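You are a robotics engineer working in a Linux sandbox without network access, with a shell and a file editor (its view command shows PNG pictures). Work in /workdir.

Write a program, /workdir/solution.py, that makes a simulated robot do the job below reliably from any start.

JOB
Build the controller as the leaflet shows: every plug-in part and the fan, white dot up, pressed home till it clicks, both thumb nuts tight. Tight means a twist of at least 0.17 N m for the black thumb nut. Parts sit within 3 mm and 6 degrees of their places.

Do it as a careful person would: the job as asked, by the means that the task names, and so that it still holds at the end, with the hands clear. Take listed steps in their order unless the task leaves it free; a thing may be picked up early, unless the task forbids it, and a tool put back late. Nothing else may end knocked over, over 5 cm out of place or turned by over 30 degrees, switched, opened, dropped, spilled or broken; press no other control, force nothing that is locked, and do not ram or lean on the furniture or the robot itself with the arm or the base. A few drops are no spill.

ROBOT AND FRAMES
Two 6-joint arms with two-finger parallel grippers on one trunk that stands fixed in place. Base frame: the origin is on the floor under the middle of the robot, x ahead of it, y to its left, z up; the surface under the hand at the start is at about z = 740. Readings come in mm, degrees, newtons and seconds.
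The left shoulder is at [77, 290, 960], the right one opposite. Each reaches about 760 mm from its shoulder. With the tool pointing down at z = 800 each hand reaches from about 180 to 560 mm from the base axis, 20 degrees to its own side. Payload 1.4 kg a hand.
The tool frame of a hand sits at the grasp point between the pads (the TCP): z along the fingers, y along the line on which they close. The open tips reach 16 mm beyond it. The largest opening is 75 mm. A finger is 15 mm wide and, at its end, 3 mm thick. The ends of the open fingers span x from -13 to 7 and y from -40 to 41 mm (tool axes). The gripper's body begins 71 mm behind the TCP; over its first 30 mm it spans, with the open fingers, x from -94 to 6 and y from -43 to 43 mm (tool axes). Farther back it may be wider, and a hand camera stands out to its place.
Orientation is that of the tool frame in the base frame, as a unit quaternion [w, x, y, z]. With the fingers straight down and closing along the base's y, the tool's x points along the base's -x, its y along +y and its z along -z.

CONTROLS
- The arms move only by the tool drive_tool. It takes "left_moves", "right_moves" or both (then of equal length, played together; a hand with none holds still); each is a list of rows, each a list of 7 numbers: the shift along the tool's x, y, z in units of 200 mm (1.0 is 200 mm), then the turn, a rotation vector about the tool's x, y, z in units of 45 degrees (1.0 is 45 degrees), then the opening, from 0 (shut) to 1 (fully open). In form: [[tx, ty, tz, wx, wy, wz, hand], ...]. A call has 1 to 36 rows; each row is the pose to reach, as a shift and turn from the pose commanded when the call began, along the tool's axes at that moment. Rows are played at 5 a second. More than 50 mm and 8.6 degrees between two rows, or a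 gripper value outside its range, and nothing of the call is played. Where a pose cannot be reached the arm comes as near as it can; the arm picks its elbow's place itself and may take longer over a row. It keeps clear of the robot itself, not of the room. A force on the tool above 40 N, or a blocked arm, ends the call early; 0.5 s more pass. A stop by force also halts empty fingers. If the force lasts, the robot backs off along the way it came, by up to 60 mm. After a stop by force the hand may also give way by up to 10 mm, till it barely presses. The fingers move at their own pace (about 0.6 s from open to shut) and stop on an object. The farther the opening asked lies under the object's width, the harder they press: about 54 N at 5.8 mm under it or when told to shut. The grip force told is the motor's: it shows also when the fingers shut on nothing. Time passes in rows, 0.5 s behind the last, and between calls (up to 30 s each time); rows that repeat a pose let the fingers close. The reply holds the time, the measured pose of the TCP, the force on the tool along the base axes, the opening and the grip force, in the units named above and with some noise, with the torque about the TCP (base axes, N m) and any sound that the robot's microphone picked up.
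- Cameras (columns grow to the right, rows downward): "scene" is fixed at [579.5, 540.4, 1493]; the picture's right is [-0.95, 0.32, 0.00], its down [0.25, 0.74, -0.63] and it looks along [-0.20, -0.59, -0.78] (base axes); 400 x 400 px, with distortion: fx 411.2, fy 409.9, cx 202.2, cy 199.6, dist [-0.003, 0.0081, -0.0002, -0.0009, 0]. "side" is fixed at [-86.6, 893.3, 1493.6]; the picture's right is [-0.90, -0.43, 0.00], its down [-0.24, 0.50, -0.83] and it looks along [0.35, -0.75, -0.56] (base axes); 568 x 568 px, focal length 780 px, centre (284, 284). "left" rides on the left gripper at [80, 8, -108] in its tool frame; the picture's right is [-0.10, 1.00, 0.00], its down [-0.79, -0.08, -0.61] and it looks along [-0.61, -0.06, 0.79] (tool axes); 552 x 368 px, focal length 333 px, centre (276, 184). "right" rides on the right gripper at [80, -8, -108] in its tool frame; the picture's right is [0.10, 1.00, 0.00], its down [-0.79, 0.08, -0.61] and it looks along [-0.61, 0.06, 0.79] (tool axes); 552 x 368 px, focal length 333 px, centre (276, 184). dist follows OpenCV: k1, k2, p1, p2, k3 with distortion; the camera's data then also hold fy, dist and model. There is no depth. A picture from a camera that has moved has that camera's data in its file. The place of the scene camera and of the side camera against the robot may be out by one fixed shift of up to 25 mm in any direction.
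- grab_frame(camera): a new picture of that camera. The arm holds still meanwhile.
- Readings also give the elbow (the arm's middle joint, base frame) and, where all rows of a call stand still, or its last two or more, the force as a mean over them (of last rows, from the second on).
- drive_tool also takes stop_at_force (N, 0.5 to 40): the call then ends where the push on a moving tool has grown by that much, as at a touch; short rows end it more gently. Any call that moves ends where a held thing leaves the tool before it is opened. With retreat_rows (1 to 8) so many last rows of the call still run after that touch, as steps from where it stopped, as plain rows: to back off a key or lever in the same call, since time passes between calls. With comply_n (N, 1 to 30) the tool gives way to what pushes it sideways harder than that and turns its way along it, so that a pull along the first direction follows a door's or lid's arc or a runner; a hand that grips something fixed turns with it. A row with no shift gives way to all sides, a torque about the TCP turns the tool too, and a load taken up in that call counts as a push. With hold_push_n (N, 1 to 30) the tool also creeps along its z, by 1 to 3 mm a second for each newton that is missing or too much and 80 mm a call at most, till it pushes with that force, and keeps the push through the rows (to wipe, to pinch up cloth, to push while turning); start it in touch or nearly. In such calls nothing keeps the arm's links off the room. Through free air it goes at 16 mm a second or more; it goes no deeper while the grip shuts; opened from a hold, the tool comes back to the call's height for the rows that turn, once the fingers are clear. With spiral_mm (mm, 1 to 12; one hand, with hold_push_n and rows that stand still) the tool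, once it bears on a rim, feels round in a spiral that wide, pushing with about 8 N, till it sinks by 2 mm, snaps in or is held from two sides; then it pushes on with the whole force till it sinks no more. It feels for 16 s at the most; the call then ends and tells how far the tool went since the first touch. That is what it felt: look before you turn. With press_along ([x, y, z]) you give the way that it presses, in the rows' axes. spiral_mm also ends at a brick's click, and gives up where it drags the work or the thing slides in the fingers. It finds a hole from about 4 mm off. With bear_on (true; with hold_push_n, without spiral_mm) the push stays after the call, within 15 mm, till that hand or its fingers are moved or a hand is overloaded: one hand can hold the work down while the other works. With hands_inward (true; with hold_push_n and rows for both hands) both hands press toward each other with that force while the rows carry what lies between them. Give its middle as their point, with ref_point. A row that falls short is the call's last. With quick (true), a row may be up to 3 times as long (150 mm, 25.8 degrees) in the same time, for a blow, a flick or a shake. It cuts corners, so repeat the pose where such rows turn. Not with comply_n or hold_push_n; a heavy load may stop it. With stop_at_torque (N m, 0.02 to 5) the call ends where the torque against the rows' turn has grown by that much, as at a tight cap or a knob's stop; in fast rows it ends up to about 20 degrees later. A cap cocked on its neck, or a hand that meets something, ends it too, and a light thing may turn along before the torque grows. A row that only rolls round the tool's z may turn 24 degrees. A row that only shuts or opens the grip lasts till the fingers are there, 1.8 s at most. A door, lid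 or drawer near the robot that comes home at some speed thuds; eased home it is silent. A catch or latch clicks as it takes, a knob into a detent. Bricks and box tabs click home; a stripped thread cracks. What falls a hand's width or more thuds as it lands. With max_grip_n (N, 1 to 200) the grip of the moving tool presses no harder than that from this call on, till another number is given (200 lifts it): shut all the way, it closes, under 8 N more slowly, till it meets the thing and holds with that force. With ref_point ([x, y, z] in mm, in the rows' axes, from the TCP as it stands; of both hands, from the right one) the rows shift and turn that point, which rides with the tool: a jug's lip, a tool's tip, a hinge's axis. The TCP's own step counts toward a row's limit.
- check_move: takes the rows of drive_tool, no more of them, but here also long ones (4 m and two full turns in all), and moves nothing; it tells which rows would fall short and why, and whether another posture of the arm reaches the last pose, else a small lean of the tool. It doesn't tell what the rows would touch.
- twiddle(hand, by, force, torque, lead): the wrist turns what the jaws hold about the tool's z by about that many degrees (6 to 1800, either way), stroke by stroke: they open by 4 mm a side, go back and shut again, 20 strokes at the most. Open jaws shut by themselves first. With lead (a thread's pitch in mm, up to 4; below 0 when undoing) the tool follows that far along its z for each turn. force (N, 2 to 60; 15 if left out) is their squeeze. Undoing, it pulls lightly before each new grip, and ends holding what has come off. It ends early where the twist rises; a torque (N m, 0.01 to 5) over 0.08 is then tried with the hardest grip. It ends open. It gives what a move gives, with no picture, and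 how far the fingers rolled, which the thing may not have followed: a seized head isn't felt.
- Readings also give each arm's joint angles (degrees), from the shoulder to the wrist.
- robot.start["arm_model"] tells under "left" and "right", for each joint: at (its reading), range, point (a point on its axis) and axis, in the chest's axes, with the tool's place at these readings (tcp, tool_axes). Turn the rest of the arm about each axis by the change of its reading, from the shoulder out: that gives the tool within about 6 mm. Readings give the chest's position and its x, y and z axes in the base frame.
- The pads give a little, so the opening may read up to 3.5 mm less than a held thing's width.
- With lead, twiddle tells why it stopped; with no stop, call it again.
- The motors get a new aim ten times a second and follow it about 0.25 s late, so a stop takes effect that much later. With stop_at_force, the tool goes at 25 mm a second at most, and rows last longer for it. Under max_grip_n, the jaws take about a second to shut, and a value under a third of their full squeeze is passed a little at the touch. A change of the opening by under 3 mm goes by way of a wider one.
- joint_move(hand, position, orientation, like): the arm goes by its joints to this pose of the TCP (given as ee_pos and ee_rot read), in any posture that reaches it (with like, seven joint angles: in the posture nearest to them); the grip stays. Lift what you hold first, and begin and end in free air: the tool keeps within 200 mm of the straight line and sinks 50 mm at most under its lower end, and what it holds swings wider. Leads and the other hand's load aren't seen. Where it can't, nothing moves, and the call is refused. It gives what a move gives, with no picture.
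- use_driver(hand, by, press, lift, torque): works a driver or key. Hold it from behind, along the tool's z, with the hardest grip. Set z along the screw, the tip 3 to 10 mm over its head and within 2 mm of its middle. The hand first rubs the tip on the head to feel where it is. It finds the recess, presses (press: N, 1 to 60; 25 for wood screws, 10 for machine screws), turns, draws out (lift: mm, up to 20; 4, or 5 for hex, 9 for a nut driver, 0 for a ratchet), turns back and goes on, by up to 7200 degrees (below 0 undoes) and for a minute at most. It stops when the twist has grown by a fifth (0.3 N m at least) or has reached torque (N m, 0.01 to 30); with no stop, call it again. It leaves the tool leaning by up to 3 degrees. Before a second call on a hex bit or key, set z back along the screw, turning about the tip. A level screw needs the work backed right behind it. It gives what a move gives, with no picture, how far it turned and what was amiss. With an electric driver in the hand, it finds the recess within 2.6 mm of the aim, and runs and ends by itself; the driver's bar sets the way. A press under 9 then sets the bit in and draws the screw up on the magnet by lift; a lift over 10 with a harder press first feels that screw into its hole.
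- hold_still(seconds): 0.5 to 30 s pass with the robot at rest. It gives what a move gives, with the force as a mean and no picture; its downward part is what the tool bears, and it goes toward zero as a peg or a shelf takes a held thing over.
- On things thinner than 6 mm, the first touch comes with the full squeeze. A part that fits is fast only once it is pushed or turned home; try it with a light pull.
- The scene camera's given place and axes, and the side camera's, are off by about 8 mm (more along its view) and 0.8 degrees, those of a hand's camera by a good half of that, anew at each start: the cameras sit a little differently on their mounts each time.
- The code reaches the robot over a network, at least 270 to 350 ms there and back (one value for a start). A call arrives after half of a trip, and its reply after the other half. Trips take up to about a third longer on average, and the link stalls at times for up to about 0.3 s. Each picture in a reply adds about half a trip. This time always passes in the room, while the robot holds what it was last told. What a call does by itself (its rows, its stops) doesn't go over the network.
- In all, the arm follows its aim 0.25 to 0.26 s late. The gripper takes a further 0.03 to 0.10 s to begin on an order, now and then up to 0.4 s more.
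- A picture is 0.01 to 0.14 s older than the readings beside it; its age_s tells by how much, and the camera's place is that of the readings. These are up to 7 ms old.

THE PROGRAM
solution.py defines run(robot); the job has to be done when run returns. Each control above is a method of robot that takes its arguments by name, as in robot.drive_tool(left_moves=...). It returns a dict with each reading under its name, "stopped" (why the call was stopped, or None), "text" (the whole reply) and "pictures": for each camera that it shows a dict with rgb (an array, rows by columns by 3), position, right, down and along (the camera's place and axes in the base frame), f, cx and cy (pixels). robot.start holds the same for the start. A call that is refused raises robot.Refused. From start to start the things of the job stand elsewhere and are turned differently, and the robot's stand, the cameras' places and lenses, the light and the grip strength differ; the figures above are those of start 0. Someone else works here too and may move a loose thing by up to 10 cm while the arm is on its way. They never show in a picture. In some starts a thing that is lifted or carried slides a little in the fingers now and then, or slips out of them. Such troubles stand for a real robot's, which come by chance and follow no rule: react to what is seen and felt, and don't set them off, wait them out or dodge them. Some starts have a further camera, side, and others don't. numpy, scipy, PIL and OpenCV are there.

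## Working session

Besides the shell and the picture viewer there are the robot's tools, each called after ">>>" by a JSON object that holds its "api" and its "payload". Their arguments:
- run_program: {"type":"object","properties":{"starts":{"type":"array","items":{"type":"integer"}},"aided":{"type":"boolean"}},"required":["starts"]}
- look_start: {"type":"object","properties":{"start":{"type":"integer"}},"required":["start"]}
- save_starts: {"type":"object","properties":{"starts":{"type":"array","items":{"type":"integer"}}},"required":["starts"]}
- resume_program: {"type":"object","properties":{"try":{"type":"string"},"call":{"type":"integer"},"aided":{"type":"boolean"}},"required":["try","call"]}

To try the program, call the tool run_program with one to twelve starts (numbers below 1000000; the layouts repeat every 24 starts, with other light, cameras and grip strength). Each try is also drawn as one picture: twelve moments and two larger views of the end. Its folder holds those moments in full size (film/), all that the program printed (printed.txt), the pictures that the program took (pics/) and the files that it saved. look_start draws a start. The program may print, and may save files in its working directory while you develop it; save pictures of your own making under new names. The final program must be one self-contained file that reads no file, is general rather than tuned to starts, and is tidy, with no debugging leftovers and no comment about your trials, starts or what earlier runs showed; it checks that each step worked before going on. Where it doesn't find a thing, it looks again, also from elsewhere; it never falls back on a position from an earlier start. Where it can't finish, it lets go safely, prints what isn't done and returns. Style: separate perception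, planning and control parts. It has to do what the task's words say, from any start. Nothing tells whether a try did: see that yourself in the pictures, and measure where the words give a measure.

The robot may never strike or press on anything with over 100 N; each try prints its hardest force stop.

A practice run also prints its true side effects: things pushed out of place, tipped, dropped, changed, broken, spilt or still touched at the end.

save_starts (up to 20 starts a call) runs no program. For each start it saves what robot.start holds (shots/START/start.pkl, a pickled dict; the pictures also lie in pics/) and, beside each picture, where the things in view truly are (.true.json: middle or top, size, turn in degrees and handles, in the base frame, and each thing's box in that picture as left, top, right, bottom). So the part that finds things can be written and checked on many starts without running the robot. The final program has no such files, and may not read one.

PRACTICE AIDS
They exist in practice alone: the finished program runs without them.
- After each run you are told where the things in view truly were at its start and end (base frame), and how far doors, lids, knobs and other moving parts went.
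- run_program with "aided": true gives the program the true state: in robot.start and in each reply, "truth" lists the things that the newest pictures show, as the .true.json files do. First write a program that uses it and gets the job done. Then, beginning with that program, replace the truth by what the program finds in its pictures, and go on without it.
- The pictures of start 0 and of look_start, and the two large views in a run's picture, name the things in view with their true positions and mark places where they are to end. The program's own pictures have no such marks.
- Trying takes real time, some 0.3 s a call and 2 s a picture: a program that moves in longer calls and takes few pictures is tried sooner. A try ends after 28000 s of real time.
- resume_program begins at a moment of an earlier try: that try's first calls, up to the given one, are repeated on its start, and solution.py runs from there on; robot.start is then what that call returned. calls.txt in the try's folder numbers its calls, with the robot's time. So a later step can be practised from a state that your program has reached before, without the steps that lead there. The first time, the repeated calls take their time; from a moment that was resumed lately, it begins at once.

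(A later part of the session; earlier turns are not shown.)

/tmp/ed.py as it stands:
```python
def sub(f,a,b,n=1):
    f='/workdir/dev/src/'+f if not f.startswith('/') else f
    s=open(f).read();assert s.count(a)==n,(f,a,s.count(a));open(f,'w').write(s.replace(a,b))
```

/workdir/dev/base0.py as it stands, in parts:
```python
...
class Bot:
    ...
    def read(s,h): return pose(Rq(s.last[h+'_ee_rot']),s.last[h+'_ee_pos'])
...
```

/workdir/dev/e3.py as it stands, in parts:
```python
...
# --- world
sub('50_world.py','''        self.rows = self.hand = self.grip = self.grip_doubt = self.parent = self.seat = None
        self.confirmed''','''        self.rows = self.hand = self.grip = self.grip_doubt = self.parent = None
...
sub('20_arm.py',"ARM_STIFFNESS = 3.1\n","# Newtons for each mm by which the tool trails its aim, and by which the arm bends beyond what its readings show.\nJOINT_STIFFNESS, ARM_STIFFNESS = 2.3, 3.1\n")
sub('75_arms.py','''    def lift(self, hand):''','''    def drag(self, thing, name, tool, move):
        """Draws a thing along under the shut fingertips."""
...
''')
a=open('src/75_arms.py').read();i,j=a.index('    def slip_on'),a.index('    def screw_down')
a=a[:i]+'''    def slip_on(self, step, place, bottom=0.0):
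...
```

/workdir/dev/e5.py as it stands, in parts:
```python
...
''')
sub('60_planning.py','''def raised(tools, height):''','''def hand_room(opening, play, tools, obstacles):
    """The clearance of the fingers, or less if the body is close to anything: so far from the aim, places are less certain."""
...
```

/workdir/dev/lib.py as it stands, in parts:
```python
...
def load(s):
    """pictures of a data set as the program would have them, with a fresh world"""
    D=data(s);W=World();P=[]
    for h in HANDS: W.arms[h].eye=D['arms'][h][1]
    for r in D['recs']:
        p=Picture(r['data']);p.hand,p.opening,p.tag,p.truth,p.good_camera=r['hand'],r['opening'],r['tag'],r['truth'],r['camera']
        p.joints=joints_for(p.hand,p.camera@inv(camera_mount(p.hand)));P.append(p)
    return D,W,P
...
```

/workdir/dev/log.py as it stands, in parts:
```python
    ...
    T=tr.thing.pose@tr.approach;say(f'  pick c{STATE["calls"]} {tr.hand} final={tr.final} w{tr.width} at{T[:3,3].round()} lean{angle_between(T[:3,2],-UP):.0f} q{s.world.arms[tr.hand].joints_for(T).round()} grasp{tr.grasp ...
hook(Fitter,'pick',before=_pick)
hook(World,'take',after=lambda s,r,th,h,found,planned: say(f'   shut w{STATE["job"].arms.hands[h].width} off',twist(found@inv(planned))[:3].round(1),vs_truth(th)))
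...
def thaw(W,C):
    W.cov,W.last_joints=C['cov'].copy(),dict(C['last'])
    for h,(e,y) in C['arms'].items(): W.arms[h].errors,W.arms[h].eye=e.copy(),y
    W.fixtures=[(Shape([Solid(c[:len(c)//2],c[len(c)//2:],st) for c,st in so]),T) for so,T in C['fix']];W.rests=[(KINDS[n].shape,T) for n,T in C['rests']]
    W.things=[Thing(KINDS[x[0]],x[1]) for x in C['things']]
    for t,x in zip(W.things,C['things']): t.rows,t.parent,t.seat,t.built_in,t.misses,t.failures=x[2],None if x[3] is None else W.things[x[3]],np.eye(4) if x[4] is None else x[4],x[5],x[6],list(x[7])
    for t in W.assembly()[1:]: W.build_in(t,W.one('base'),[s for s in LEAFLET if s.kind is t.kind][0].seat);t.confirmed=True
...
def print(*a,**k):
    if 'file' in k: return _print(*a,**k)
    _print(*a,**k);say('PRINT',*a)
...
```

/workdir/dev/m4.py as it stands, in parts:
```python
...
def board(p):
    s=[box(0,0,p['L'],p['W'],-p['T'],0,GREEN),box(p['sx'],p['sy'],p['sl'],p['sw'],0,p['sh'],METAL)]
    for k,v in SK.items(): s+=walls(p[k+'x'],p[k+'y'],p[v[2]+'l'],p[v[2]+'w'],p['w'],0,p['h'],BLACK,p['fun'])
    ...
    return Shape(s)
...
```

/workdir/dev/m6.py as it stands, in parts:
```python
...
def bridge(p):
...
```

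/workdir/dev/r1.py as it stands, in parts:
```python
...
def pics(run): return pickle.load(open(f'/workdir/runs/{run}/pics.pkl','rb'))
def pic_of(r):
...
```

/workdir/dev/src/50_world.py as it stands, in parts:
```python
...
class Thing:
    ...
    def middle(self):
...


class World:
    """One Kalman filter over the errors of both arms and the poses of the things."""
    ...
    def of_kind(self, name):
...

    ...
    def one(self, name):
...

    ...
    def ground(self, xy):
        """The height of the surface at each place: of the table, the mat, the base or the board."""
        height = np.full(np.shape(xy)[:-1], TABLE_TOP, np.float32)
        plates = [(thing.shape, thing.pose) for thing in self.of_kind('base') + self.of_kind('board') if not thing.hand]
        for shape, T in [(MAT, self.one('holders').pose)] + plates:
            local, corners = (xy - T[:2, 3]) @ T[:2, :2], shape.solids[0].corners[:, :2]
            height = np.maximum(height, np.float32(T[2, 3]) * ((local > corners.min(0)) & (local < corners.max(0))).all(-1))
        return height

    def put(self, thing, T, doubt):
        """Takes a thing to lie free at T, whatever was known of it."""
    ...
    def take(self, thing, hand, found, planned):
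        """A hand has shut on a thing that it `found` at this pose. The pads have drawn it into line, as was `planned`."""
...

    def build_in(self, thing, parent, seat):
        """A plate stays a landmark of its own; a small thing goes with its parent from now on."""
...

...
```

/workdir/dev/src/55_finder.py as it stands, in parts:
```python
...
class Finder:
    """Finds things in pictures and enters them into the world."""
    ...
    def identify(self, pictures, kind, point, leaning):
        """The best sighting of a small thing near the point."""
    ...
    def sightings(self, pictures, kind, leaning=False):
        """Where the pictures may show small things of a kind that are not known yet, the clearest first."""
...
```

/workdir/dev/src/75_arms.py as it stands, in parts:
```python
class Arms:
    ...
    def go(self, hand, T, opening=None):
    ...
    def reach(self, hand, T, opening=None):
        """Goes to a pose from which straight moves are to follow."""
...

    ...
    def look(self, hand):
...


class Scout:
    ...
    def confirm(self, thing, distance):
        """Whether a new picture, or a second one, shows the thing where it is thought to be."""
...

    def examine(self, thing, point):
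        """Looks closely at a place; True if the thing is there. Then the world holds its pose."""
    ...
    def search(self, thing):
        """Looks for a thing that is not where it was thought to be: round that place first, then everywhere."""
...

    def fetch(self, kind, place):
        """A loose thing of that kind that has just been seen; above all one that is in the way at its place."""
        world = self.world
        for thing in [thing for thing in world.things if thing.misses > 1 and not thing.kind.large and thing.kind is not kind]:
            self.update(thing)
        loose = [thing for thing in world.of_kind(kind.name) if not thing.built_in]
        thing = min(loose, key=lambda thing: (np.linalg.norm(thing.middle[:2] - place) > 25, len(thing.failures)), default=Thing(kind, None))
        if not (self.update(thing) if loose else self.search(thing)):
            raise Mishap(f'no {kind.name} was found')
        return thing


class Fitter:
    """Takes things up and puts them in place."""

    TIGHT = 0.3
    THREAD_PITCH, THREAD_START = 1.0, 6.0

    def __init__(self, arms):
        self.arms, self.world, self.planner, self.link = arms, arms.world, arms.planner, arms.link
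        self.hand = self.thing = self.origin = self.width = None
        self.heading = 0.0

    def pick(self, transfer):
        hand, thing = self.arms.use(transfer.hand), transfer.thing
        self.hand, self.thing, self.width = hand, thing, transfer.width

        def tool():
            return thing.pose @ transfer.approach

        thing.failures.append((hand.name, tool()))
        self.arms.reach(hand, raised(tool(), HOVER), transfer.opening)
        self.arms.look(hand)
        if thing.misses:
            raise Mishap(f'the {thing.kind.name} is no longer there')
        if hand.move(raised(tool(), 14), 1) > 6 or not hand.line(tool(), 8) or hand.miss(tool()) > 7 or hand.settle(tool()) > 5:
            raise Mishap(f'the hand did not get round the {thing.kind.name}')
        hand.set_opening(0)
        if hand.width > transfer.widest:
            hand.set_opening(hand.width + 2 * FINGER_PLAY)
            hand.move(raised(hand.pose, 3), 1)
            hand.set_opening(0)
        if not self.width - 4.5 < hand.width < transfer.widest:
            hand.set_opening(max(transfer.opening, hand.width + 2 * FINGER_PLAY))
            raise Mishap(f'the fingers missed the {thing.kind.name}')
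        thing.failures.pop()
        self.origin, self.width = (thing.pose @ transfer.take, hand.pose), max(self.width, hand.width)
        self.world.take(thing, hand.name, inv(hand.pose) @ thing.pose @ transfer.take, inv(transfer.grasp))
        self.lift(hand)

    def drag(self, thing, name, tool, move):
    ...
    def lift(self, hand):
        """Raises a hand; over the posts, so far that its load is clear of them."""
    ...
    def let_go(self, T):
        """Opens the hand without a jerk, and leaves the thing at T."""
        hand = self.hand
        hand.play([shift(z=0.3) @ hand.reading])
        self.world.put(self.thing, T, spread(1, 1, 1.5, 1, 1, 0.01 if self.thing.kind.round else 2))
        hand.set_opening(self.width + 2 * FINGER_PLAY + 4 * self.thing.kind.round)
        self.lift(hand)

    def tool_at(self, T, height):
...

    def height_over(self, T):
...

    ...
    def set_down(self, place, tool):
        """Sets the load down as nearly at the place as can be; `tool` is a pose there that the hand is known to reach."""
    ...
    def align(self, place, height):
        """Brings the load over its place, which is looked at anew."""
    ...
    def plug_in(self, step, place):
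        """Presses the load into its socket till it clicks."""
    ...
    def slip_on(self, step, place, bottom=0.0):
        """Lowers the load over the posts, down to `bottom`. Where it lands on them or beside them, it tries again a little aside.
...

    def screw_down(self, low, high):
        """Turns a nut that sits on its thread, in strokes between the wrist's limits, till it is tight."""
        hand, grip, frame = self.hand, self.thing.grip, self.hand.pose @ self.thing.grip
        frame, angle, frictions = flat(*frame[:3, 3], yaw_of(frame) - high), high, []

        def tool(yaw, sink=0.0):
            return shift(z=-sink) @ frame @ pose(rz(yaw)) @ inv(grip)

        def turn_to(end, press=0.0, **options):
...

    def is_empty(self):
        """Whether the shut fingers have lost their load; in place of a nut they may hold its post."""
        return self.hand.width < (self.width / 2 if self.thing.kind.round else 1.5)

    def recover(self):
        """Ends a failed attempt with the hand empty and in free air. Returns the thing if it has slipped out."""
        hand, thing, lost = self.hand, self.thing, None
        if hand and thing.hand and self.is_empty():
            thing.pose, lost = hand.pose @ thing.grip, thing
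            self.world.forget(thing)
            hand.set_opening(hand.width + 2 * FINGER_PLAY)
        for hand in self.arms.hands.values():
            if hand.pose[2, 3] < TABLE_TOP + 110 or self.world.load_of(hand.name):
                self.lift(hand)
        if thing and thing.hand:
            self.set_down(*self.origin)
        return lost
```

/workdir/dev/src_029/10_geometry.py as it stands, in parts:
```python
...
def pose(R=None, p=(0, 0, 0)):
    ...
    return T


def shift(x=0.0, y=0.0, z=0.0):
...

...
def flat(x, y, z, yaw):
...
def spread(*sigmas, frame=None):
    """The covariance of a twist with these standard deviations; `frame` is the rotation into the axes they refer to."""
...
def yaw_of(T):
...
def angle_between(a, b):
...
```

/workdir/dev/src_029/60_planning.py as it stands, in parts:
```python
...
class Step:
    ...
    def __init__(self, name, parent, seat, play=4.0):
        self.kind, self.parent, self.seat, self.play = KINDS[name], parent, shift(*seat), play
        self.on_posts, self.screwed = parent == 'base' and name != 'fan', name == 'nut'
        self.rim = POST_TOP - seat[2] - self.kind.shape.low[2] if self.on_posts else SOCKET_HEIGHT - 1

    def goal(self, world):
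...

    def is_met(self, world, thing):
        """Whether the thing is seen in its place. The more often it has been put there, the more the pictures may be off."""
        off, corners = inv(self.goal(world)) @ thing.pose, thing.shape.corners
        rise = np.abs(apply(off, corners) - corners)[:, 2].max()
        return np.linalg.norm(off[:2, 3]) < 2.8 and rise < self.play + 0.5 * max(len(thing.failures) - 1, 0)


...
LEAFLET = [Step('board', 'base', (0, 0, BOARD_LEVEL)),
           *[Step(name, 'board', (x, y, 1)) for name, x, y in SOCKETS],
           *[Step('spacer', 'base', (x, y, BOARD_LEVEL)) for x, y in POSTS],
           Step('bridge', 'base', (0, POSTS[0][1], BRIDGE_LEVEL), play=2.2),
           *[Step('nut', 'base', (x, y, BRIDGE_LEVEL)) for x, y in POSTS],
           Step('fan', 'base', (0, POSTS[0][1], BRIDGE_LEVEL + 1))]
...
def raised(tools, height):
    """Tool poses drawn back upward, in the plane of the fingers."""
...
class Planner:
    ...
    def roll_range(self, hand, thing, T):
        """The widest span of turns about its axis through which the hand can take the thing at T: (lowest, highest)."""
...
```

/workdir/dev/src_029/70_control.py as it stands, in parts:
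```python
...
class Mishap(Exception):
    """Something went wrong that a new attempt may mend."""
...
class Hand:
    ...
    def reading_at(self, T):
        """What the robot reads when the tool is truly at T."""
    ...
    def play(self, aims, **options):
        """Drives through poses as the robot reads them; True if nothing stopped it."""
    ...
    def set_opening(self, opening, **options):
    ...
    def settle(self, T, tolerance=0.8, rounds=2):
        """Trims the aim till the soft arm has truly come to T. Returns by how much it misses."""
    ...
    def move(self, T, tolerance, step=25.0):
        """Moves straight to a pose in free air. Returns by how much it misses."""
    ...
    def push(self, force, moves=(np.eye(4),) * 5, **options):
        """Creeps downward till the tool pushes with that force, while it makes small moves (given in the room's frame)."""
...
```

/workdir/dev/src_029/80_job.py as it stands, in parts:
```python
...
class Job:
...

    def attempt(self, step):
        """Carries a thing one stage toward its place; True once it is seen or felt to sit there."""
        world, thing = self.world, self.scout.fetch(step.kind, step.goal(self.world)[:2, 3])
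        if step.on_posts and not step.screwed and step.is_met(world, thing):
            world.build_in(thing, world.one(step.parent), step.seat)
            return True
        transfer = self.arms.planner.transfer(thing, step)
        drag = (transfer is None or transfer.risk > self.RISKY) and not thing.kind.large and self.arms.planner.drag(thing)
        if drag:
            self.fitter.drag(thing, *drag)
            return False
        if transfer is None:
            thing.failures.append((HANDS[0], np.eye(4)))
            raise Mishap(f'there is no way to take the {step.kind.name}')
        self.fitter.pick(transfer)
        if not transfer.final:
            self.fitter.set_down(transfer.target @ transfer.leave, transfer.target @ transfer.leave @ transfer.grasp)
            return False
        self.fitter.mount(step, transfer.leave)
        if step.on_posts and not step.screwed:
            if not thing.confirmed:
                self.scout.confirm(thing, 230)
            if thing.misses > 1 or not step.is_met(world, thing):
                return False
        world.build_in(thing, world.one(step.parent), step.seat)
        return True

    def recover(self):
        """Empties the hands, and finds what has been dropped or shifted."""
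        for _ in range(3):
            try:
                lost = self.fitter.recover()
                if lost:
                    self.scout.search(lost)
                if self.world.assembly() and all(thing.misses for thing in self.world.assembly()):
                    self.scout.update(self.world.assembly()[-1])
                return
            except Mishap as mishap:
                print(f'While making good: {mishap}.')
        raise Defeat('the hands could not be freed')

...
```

View /workdir/pics/m.png

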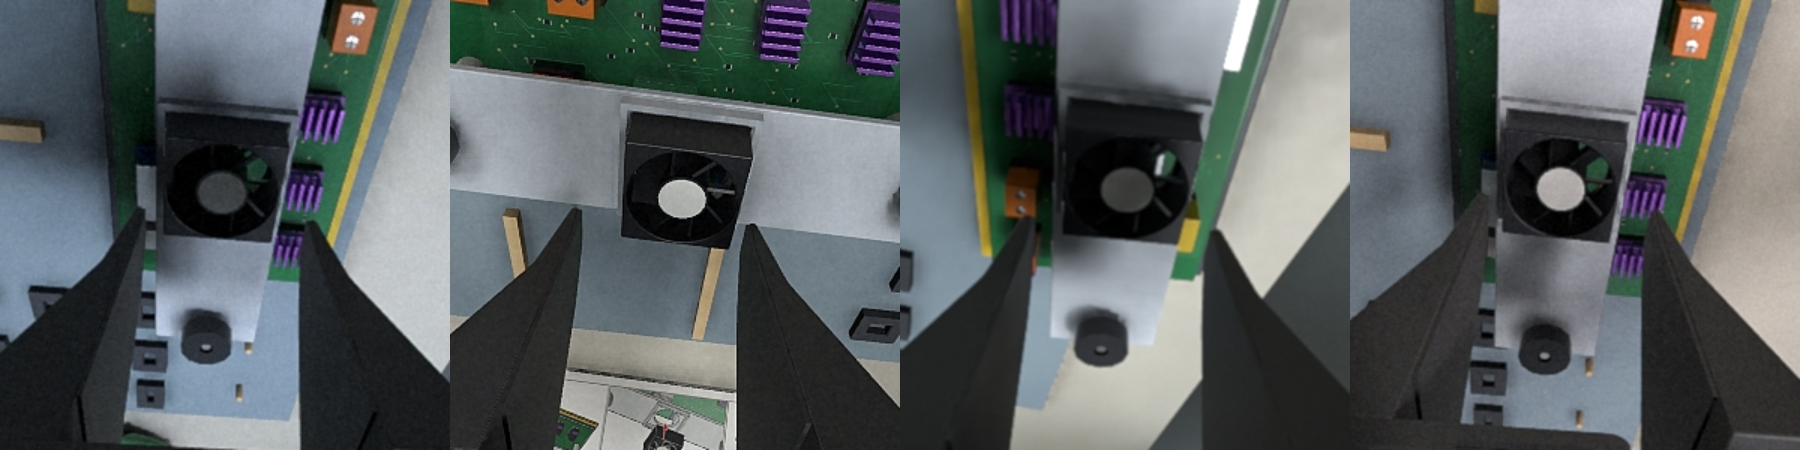

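```bash
cd /workdir/dev; cat > t1.py <<'E'
from r1 import *
import glob
for run in sorted(glob.glob('/workdir/runs/0[23][09]_start*')):
    run=os.path.basename(run)
    if run[:3]=='020': continue
    P=pics(run);last={}
    for r in P:
        for x in r['truth'] or []:
            if x['centre'][2]>772 and x['centre'][2]<785 and any(n in x['name'] for n in('driver','fuse','relay','terminal','processor')):
                k=next((k for k in last if k[0]==x['name'] and np.hypot(k[1]-x['centre'][0],k[2]-x['centre'][1])<14),(x['name'],*x['centre'][:2]))
                last.setdefault(k,[]).append((r['call'],x['tilt']))
    print(run,[(k[0].split()[-2 if 'module' in k[0] else -1][:4],v[-1][1],max(t for c,t in v[-8:])) for k,v in last.items() if len(v)>8 and v[-1][1]>=2])
E
timeout 250 python3 t1.py; grep -B12 "left at.*t./5" ../runs/030_start97/log.txt | cut -c1-200;  grep -B5 "left at.*t./4" ../runs/030_start9[89]/log.txt | cut -c20-220
```

```text
029_start84 []
029_start85 []
029_start86 []
029_start87 []
029_start88 []
029_start89 []
029_start90 []
029_start91 []
029_start92 []
029_start93 []
029_start94 []
029_start95 []
030_start100 []
030_start101 []
030_start102 []
030_start103 []
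030_start104 []
030_start105 []
030_start106 []
030_start107 []
030_start96 []
030_start97 [('driv', 2, 3)]
030_start98 [('fuse', 3, 3)]
030_start99 [('term', 3, 4)]
   look#29 c108 r hol94 ter92 rel74 
   look#30 c110 r hol89 dri81 ter91 
   identify driver [449.  91. 759.] -> [449.  92. 758.] merit 1.72 tilt 1
  enter driver [449.  92. 759.] m1.72  [err [10.8  0.5 -0.3] y2 t0/2]
  pick c110 left final=True w18.3 at[449.  94. 778.] lean10 q[ 31.  48.  83.  48.  81. -68.] grasp[-2.7  0.  28.9] open8 risk1.0
   look#31 c113 l hol88 spa87 dri77 dri86 fus72 
   close w17.1
   shut w17.1 off [-0.8  0.6 -1.4]  [err [10.7  0.5 -0.2] y1 t0/2]
   look#32 c123 l *dri43 boa83 bas77  [err [11.7 -0.  -1.4] y0 t0/8]
   look#33 c125 l *dri36 boa82 bas75  [err [11.9  0.5 -1. ] y-1 t1/7]
    push25 c128 [-2.  -0.7 -2.6] y0.1 F[0 0 4] Tz0.0 w17.1  5 (left hand): it sank and bears again, or is held from two sides [0.1, -0.3, -4.3] heard: snap
   look#34 c133 l boa79 bas93 bri70 dri83 
   left at [-0.6 -0.  -0.9  0.  -0.3  0.2] True  [err [12.  -0.9 -1.2] y0 t0/5]
/log.txt-   look#39 c150 l *dri43 bas78 boa85/10 ter79  [err [ 8.7 -3.2  0.5] y0 t0/7]
/log.txt-    push25 c153 [-2.3  4.   4.6] y-0.6 F[ 0 -1 11] Tz0.03 w16.9  [0.0, 0.6, -0.1]
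/log.txt-   look#40 c159 l *dri34 bas86 boa83 ter77  [err [ 8.6 -3.  -0.2] y-0 t0/7]
/log.txt-    push25 c162 [-2.  -1.  -0.7] y0.3 F[ 0 -1  3] Tz0.03 w16.9  5 (left hand): it sank and bears again, or is held from two sides [0.0, -0.4, -4.8] heard: snap
/log.txt-   look#41 c166 l boa86 bas80 dri85 ter77 
/log.txt:   left at [-0.1 -0.1 -0.8  0.3 -0.2 -0.4] True  [err [ 9.2 -5.3 -1.1] y-1 t0/4]

/log.txt-   close w5.0
/log.txt-   shut w5.0 off [ 0.7 -0.8  0.8]  [err [10.  -5.  -0.5] y-1 t0/0]
/log.txt-   look#57 c245 r *fus63 bas81 boa78 ter73  [err [ 6.7 -5.  -2.3] y-1 t0/8]
/log.txt-    push25 c248 [ 1.5  0.4 -2.3] y-0.4 F[0 1 4] Tz0.0 w5.0  5 (right hand): it sank and bears again, or is held from two sides [-0.1, -0.5, -4.2] heard: snap
/log.txt-   look#58 c252 r bas86 boa74/15 fus84 ter77 
/log.txt:   left at [-0.4  0.  -1.  -0.1 -0.1  0.1] True  [err [ 6.1 -6.3 -0.9] y-1 t0/4]

/log.txt-   look#60 c263 l *ter80 bas95 boa87 fan96 nut91  [err [-7.  -0.7 -1.8] y1 t1/1]
/log.txt-    push25 c266 [-1.7  0.8  2.7] y-0.4 F[-1  0  5] Tz0.01 w11.9  [0.2, 0.7, 0.0]
/log.txt-   look#61 c271 l *ter81 bas91 boa91 fan96 nut88  [err [-7.1 -0.8 -1.6] y-0 t0/3]
/log.txt-    push25 c274 [ 1.8 -1.6 -2.5] y-0.0 F[ 0 -1  2] Tz-0.03 w11.9  5 (left hand): it sank and bears again, or is held from two sides [-0.9, -2.9, -5.3] heard: snap
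/log.txt-   look#62 c278 l boa89 bas90 fan96 ter97 nut90 
/log.txt:   left at [ 0.4 -0.3  0.5  0.1  0.1 -0.1] True  [err [-7.  -0.2  0.3] y-0 t0/4]
```

```bash
cd /workdir/dev; cp -r src src_030; cat > e1.py <<'E'
from ed import sub
sub('50_world.py','''"""The height of the surface at each place: of the table, the mat, the base or the board."""''','''"""The height of the surface at each place: of the table, the mat, the base, the board or the bridge."""''')
sub('50_world.py','''for thing in self.of_kind('base') + self.of_kind('board') if not thing.hand]''','''for thing in self.things if thing.kind.name in ('base', 'board', 'bridge') and not thing.hand]''')
sub('60_planning.py','''    def is_met(self, world, thing):''','''    def is_begun(self, world, thing):
        """Whether the thing is a nut on its post, which must not be pulled at."""
        return self.screwed and np.linalg.norm((thing.middle - self.goal(world)[:3, 3])[:2]) < 9

    def is_met(self, world, thing):''')
sub('75_arms.py','''        self.world.take(thing, hand.name, inv(hand.pose) @ thing.pose @ transfer.take, inv(transfer.grasp))
        self.lift(hand)
''','''        self.world.take(thing, hand.name, inv(hand.pose) @ thing.pose @ transfer.take, inv(transfer.grasp))
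''')
sub('75_arms.py','''    def pick(self, transfer):
''','''    def grip(self, transfer):
''')
sub('75_arms.py','''        hand.play([shift(z=0.3) @ hand.reading])
        self.world.put(self.thing, T, spread(1, 1, 1.5, 1, 1, 0.01 if self.thing.kind.round else 2))
''','''        self.world.put(self.thing, T, spread(1, 1, 1.5, 1, 1, 0.01 if self.thing.kind.round else 2))
        hand.play([shift(z=0.3) @ hand.reading])
''')
s=open('src/75_arms.py').read()
a,b=s.index('    def screw_down('),s.index('    def is_empty(')
s=s[:a]+'''    def roll_range(self, step):
        low, high = self.planner.roll_range(self.hand.name, self.thing, shift(z=step.rim + 10) @ step.goal(self.world))
        if high - low < 50:
            raise Mishap('the wrist has no room to turn the nut')
        return low, high

    def screw_down(self, seat, low, high):
        """Turns a nut that sits on its thread, in strokes between the wrist's limits, till it is tight."""
        hand, grip, frictions = self.hand, self.thing.grip, []
        axis = flat(*(hand.pose @ grip)[:2, 3], seat[2, 3], yaw_of(seat))

        def present_angle():
            return low - 30 + (yaw_of(inv(axis) @ hand.pose @ grip) - low + 30) % 360

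        def tool(yaw, sink=0.0):
            return shift(z=max(height - sink, -0.5)) @ axis @ pose(rz(yaw)) @ inv(grip)

        def turn_to(end, press=0.0, **options):
            nonlocal height, angle
            yaws = np.linspace(angle, end, int((angle - end) / 8) + 2)[1:]
            free = hand.play([hand.reading_at(tool(yaw, press + (angle - yaw) / 360 * self.THREAD_PITCH)) for yaw in yaws], **options)
            end = end if free else present_angle()
            height, angle = max(height + (end - angle) / 360 * self.THREAD_PITCH, -0.5), end
            return free

        def make_room():
            nonlocal angle
            if angle < low + 8:
                hand.opening = self.width + 2 * self.TURNING_PLAY
                way = [tool(yaw, -3) for yaw in np.linspace(angle, high, int((high - angle) / 8) + 2)]
                hand.play([hand.reading_at(T) for T in (tool(angle), tool(angle), *way, tool(high))])
                if hand.settle(tool(high), 1, 3) > 5:
                    raise Mishap('the hand did not get round the nut')
                hand.set_opening(0)
                angle = high
                if not self.width - 4.5 < hand.width < self.width + 3:
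                    raise Mishap('the fingers missed the nut')

        height, angle = self.height_over(seat), present_angle()
        for stroke in range(int(2.5 * 360 * self.THREAD_START / self.THREAD_PITCH / (high - low))):
            make_room()
            if turn_to(low, 1.5 * (stroke == 0), stop_at_torque=0.15):
                frictions.append(hand.torque)
                continue
            for _ in range(16):
                make_room()
                turn_to(angle - 5)
                hand.play([hand.aim] * 3)
                if hand.torque > self.TIGHT + max(np.median(frictions or [0.1]), 0):
                    return
        raise Mishap('the nut did not get tight')

    def tighten(self, step):
        """Makes the held nut tight. Whatever happens, it is left on its post."""
        try:
            self.screw_down(step.goal(self.world), *self.roll_range(step))
        finally:
            self.let_go(step.goal(self.world))

    def mount(self, step, turn):
        """Takes the load to its place, turned by one of its symmetries, makes it fast there and lets go."""
        hand, turn = self.hand, pose(rz(self.roll_range(step)[1])) if step.screwed else turn

        def place():
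            return step.goal(self.world) @ turn

        self.thing.failures.append((hand.name, self.tool_at(place(), 0)))
        self.arms.reach(hand, self.tool_at(place(), step.rim + 18))
        if step.screwed:
            self.slip_on(step, place, self.THREAD_START)
            self.tighten(step)
        elif step.on_posts:
            self.slip_on(step, place)
            hand.push(5)
            self.let_go(place())
        else:
            self.plug_in(step, place)
            self.let_go(place())
        self.arms.look(hand)

'''+s[b:]
s=s.replace('''    THREAD_PITCH, THREAD_START = 1.0, 6.0
''','''    THREAD_PITCH, THREAD_START, TURNING_PLAY = 1.0, 6.0, 12.0
''')
open('src/75_arms.py','w').write(s)
s=open('src/80_job.py').read()
a,b=s.index('    def attempt('),s.index('    def recover(')
s=s[:a]+'''    def attempt(self, step):
        """Brings a thing one stage nearer to its place; True once it is seen or felt to sit there."""
        world, thing = self.world, self.scout.fetch(step.kind, step.goal(self.world)[:2, 3])
        if step.is_begun(world, thing):
            self.finish_nut(step, thing)
        elif not (step.loose and step.is_met(world, thing) or self.carry(step, thing)):
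            return False
        world.build_in(thing, world.one(step.parent), step.seat)
        return True

    def carry(self, step, thing):
        """Takes a thing to its place, or else to where it can be taken better; True if it is in its place."""
        transfer = self.arms.planner.transfer(thing, step)
        drag = (transfer is None or transfer.risk > self.RISKY) and not thing.kind.large and self.arms.planner.drag(thing)
        if drag:
            self.fitter.drag(thing, *drag)
            return False
        if transfer is None:
            thing.failures.append((HANDS[0], np.eye(4)))
            raise Mishap(f'there is no way to take the {step.kind.name}')
        self.fitter.grip(transfer)
        self.fitter.lift(self.fitter.hand)
        if not transfer.final:
            self.fitter.set_down(transfer.target @ transfer.leave, transfer.target @ transfer.leave @ transfer.grasp)
            return False
        self.fitter.mount(step, transfer.leave)
        if step.loose and not thing.confirmed:
            self.scout.confirm(thing, 230)
        return not step.loose or thing.misses < 2 and step.is_met(self.world, thing)

    def finish_nut(self, step, nut):
        """Takes hold of a nut that is on its post already, and makes it tight."""
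        self.world.put(nut, shift(z=Fitter.THREAD_START / 2) @ step.goal(self.world), spread(1, 1, 2, 0.3, 0.3, 0.01))
        transfer = self.arms.planner.transfer(nut, step)
        if transfer is None or not transfer.final:
            raise Mishap('there is no way to turn the nut')
        self.fitter.grip(transfer)
        self.fitter.tighten(step)

'''+s[b:]
open('src/80_job.py','w').write(s)
sub('60_planning.py','''        self.on_posts, self.screwed = parent == 'base' and name != 'fan', name == 'nut'
''','''        self.on_posts, self.screwed = parent == 'base' and name != 'fan', name == 'nut'
        self.loose = self.on_posts and not self.screwed
''')
E
python3 e1.py; sed -i "s/hook(Fitter,'pick',/hook(Fitter,'grip',/" log.py; cat > t1.py <<'E'
from r1 import *
exec(open('log.py').read().split('def thaw')[1].split('def _attempt')[0].join(['def thaw','']))
for run,st,sets in (('030_start103',556,([89,90],[90,91],[104,105],[108,109],[124,125],[125,126],[117,118])),('030_start107',704,([100,101],[101,102],[105,106],[110,111],[134,135],[135,136]))):
    P=pics(run)
    for ks in sets:
      for dz in (0,-3):
        W=World();thaw(W,pickle.load(open(f'/workdir/runs/{run}/state{st}.pkl','rb')))
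        th={n:T for n,T,h,b in P[ks[-1]]['things']}
        for n in('base','board','bridge'): W.one(n).pose=shift(z=dz*(n=='bridge'))@th[n]
        F=Finder(W);ps=[pic_of(P[k]) for k in ks];goal=LEAFLET[-3].goal(W)[:3,3];goal2=LEAFLET[-2].goal(W)[:3,3]
        s=F.identify(ps,KINDS['nut'],goal+[0,0,7],True);s2=F.identify(ps,KINDS['nut'],goal2+[0,0,7],True)
        S=F.sightings(ps,KINDS['nut'])
        print(run,ks,dz,(s.middle-goal).round(1),'m%.2f'%s.merit,'tilt%.0f'%angle_between(s.pose[:3,2],UP),'| other post m%.2f'%s2.merit,(s2.middle-goal2).round(),'|',[((x.middle-goal).round().tolist(),round(x.merit,2)) for x in S[:2]])
E
cat lib.py | head -20; timeout 280 python3 t1.py
```

```text
import glob,sys,pickle,time
for _f in sorted(glob.glob('/workdir/dev/src/*.py')): exec(compile(open(_f).read(),_f,'exec'))
from sheet import sheet
from scipy.optimize import least_squares
np.set_printoptions(precision=2,suppress=True,linewidth=170)
def camT(p):
    R=np.array([p['right'],p['down'],p['along']]).T;u,_,v=np.linalg.svd(R)
    return pose(u@v,p['position'])
def zoom(pic,outs,Xs,s=3,pad=12,bb=None,gamma=.7,size=None):
    ats=[o.locate(X)[1] for o,X in zip(outs,Xs)]
    if bb is None:
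        al=np.vstack(ats);lo=np.maximum(al.min(0)-pad,0).astype(int);hi=np.minimum(al.max(0)+pad,[551,367]).astype(int)
    else: lo,hi=np.array(bb[:2]).astype(int).clip(0),np.array(bb[2:]).astype(int)
    im=(255*(pic.rgb[lo[1]:hi[1],lo[0]:hi[0]].clip(0,255)/255)**gamma).astype(np.uint8)
    if size: s=min(size[0]/im.shape[1],size[1]/im.shape[0])
    im=cv2.resize(im,None,fx=s,fy=s,interpolation=cv2.INTER_CUBIC)
    for o,X,at in zip(outs,Xs,ats):
        e=np.abs(o.misfit(X)[0]) if hasattr(o,'found') else np.zeros(len(at));t=o.trust if hasattr(o,'found') else np.ones(len(at))
        for p,ee,tt in zip(at,e,t):
            cv2.circle(im,tuple(int(v) for v in ((p-lo+.5)*s-.5)*16),16,(255,255,0) if ee<.6 and tt>.1 else (255,0,0),-1,cv2.LINE_AA,4)
030_start103 [89, 90] 0 [ 0.  -0.2  9.2] m1.93 tilt0 | other post m0.00 [  0.   0. -68.] | [([-156.0, 311.0, -67.0], np.float64(0.9)), ([-6.0, 300.0, -54.0], np.float64(0.8))]
030_start103 [89, 90] -3 [-0.5 -0.3 11.5] m1.90 tilt0 | other post m0.34 [-11.  11.   5.] | [([-156.0, 311.0, -66.0], np.float64(0.9)), ([-6.0, 300.0, -52.0], np.float64(0.8))]
030_start103 [90, 91] 0 [-0.5  0.   9.8] m1.80 tilt0 | other post m0.00 [  0.   0. -68.] | [([211.0, 498.0, -63.0], np.float64(1.29)), ([56.0, 420.0, -67.0], np.float64(0.98))]
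030_start103 [90, 91] -3 [-0.6 -0.1 11.7] m1.81 tilt0 | other post m0.00 [  0.   0. -66.] | [([211.0, 498.0, -61.0], np.float64(1.29)), ([56.0, 420.0, -65.0], np.float64(0.98))]
030_start103 [104, 105] 0 [-2.3  3.8 11.5] m1.26 tilt90 | other post m0.00 [  0.   0. -68.] | [([194.0, 107.0, -53.0], np.float64(0.74)), ([218.0, 120.0, -62.0], np.float64(0.32))]
030_start103 [104, 105] -3 [-0.3  4.3 10.7] m1.26 tilt89 | other post m0.00 [  0.   0. -67.] | [([194.0, 107.0, -51.0], np.float64(0.74)), ([218.0, 120.0, -61.0], np.float64(0.32))]
030_start103 [108, 109] 0 [  0.    0.  -67.3] m0.00 tilt0 | other post m0.00 [  0.   0. -68.] | [([-220.0, 250.0, -62.0], np.float64(0.63)), ([-127.0, 8.0, -67.0], np.float64(0.29))]
030_start103 [108, 109] -3 [  0.    0.  -65.8] m0.00 tilt0 | other post m0.00 [  0.   0. -66.] | [([-220.0, 250.0, -61.0], np.float64(0.63)), ([-127.0, 8.0, -66.0], np.float64(0.29))]
030_start103 [124, 125] 0 [  0.    0.  -67.4] m0.00 tilt0 | other post m0.00 [  0.   0. -68.] | [([62.0, 417.0, -67.0], np.float64(0.97)), ([-205.0, 145.0, -62.0], np.float64(0.41))]
030_start103 [124, 125] -3 [  0.    0.  -65.9] m0.00 tilt0 | other post m0.00 [  0.   0. -66.] | [([62.0, 417.0, -65.0], np.float64(0.97)), ([-205.0, 145.0, -61.0], np.float64(0.41))]
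030_start103 [125, 126] 0 [  0.    0.  -67.4] m0.00 tilt0 | other post m0.00 [ -4.   5. -47.] | [([124.0, 500.0, -67.0], np.float64(0.49)), ([84.0, 534.0, -67.0], np.float64(0.4))]
030_start103 [125, 126] -3 [  0.    0.  -65.9] m0.00 tilt0 | other post m0.00 [  0.   0. -66.] | [([124.0, 500.0, -66.0], np.float64(0.49)), ([84.0, 534.0, -66.0], np.float64(0.4))]
030_start103 [117, 118] 0 [-11.  -11.   12.5] m0.45 tilt90 | other post m0.00 [  0.   0. -68.] | [([25.0, -128.0, -58.0], np.float64(0.63)), ([-205.0, 92.0, -62.0], np.float64(0.53))]
030_start103 [117, 118] -3 [ -9.8 -11.   11. ] m0.44 tilt90 | other post m0.00 [  0.   0. -66.] | [([25.0, -128.0, -57.0], np.float64(0.62)), ([-205.0, 92.0, -61.0], np.float64(0.53))]
030_start107 [100, 101] 0 [-0.7  0.3  6.7] m1.66 tilt0 | other post m0.00 [  0.   0. -68.] | [([-1.0, 0.0, 7.0], np.float64(1.61)), ([-15.0, 274.0, -53.0], np.float64(0.38))]
030_start107 [100, 101] -3 [-0.8  0.8  7.4] m1.65 tilt0 | other post m0.00 [  0.   0. -66.] | [([-15.0, 274.0, -51.0], np.float64(0.4)), ([-12.0, 310.0, -51.0], np.float64(0.29))]
030_start107 [101, 102] 0 [-0.4 -0.4  7.4] m1.64 tilt0 | other post m0.00 [  0.   0. -68.] | [([-119.0, -277.0, -62.0], np.float64(0.65)), ([-217.0, 295.0, -62.0], np.float64(0.31))]
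030_start107 [101, 102] -3 [ 0.8 -2.5 11.6] m1.26 tilt97 | other post m0.00 [  0.   0. -66.] | [([-119.0, -277.0, -61.0], np.float64(0.65)), ([-217.0, 295.0, -61.0], np.float64(0.31))]
030_start107 [105, 106] 0 [ 2.4 -3.4  7.1] m1.46 tilt180 | other post m0.00 [  0.   0. -68.] | [([343.0, -189.0, -66.0], np.float64(1.0)), ([-204.0, 516.0, -62.0], np.float64(0.67))]
030_start107 [105, 106] -3 [ 0.6 -1.1  6.7] m1.65 tilt0 | other post m0.00 [  0.   0. -66.] | [([343.0, -189.0, -65.0], np.float64(1.0)), ([-204.0, 516.0, -61.0], np.float64(0.67))]
030_start107 [110, 111] 0 [ 0.  -0.7  6.7] m1.62 tilt0 | other post m0.00 [  0.   0. -68.] | [([399.0, -447.0, -67.0], np.float64(1.02)), ([189.0, 268.0, -67.0], np.float64(0.5))]
030_start107 [110, 111] -3 [ 0.3 -0.6  7.7] m1.67 tilt0 | other post m0.00 [  0.   0. -66.] | [([399.0, -447.0, -66.0], np.float64(1.02)), ([189.0, 268.0, -66.0], np.float64(0.5))]
030_start107 [134, 135] 0 [ 0.  -0.4  7. ] m1.43 tilt0 | other post m0.00 [  0.   0. -68.] | [([46.0, 428.0, -61.0], np.float64(0.62)), ([172.0, 259.0, -53.0], np.float64(0.48))]
030_start107 [134, 135] -3 [0.3 0.6 7.1] m1.50 tilt0 | other post m0.00 [  0.   0. -66.] | [([46.0, 428.0, -60.0], np.float64(0.62)), ([172.0, 259.0, -52.0], np.float64(0.48))]
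030_start107 [135, 136] 0 [  0.    0.  -67.2] m0.00 tilt0 | other post m0.00 [  0.   0. -68.] | [([290.0, -164.0, -66.0], np.float64(0.93)), ([138.0, 185.0, -53.0], np.float64(0.68))]
030_start107 [135, 136] -3 [  0.    0.  -65.7] m0.00 tilt0 | other post m0.00 [  0.   0. -66.] | [([290.0, -164.0, -65.0], np.float64(0.93)), ([138.0, 185.0, -51.0], np.float64(0.68))]
```

```bash
cd /workdir/dev; cat > e1.py <<'E'
from ed import sub
sub('75_arms.py','''    def fetch(self, kind, place):''','''    def retrieve(self, thing):
        """Looks for a thing that has slipped out of the fingers, first right under where it was held."""
        under = np.r_[thing.middle[:2], self.world.ground(thing.middle[:2]) + thing.shape.middle[2]]
        return not thing.kind.large and self.examine(thing, under) or self.search(thing)

    def fetch(self, kind, place):''')
sub('80_job.py','self.scout.search(lost)','self.scout.retrieve(lost)')
E
python3 e1.py; echo "RESUME=('030_start103',408,3)" > res.py; cat > fault.py <<'E'
_att=Job.attempt;_tight=Fitter.tighten;_plug=Fitter.plug_in;FAULT=dict(a=0,t=0,p=0)
def _attempt2(s,step):
    FAULT['a']+=1
    if FAULT['a']==1:
        F=s.fitter;F.hand=h=s.arms.hands['right'];s.arms.busy='right';h.aim=h.reading;h.opening=34
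        F.thing=th=min(s.world.of_kind('nut'),key=lambda t:abs(t.middle[0]-520));F.width=23.8;th.hand='right';th.grip=inv(pose(DOWN,(0,0,19.8)))
        try: h.set_opening(0)
        finally: F.let_go(step.goal(s.world))
    return _att(s,step)
Job.attempt=_attempt2
def _drop(s):
    s.hand.set_opening(s.width+10);s.hand.move(raised(s.hand.pose,25),3);s.hand.set_opening(0)
def _tight2(s,step):
    FAULT['t']+=1
    if FAULT['t']==2: _drop(s)
    _tight(s,step)
Fitter.tighten=_tight2
def _plug2(s,step,place):
    FAULT['p']+=1
    if FAULT['p']==1: s.align(place,step.rim+4);_drop(s)
    _plug(s,step,place)
Fitter.plug_in=_plug2
E
python3 build.py aid.py res.py log.py fault.py
```

```text
2563 lines
```

>>> {"api": "resume_program", "payload": {"try": "030_start103", "call": 454, "aided": true}}

```text
start 103: the program ran to its end; ended at 1562 s after 285 calls; force stops 0; side effects: none; picture: runs/033_start103/film.png
truly, at the start (base frame, mm): grey controller base middle [461.0, -23.0, 788.0], turned -90.0 degrees; green main board middle [601.0, -55.0, 768.0], turned -90.0 degrees; white spacer middle [454.0, 172.0, 771.0], turned -126.0 degrees; white spacer middle [319.0, -56.0, 762.0], turned 38.0 degrees; grey fan bridge middle [427.0, -259.0, 761.0], turned -90.0 degrees; processor module middle [349.0, 107.0, 749.0], turned 49.0 degrees; purple driver module middle [477.0, 240.0, 759.0], turned -2.0 degrees; purple driver module middle [472.0, 132.0, 759.0], turned 84.0 degrees; purple driver module middle [367.0, 202.0, 750.0], turned -29.0 degrees; yellow relay middle [653.0, 110.0, 760.0], turned 28.0 degrees; red fuse middle [650.0, 209.0, 759.0], turned 69.0 degrees; orange terminal middle [390.0, 275.0, 751.0], turned -88.0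 degrees; orange terminal middle [370.0, -115.0, 751.0], turned -89.0 degrees; black thumb nut middle [509.0, -241.0, 756.0], turned -91.0 degrees; black thumb nut middle [346.0, -233.0, 747.0], turned -33.0 degrees; black fan middle [341.0, -169.0, 750.0], turned 49.0 degrees
truly, at the end (base frame, mm): grey controller base middle [462.0, -22.0, 788.0], turned -91.0 degrees; green main board middle [462.0, -22.0, 776.0], turned -91.0 degrees; white spacer middle [467.0, -114.0, 789.0], turned 145.0 degrees; white spacer middle [469.0, 69.0, 789.0], turned 126.0 degrees; grey fan bridge middle [468.0, -22.0, 816.0], turned -91.0 degrees; processor module middle [496.0, 21.0, 777.0], turned -91.0 degrees; purple driver module middle [430.0, 8.0, 778.0], turned -91.0 degrees; purple driver module middle [431.0, 44.0, 778.0], turned 89.0 degrees; purple driver module middle [429.0, -28.0, 778.0], turned -91.0 degrees; yellow relay middle [497.0, -75.0, 779.0], turned 89.0 degrees; red fuse middle [463.0, -77.0, 778.0], turned 89.0 degrees; orange terminal middle [424.0, -102.0, 779.0], turned -91.0 degrees; orange terminal middle [425.0, -66.0, 779.0], turned -91.0 degrees; black thumb nut middle [467.0, -114.0, 822.0], turned -124.0 degrees; black thumb nut middle [469.0, 70.0, 822.0], turned -124.0 degrees; black fan middle [468.0, -22.0, 825.0], turned 89.0 degrees
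Trying again: a thing has slipped out of the fingers.
Trying again: a thing has slipped out of the fingers.
Trying again: a thing has slipped out of the fingers.
The controller is built.
```

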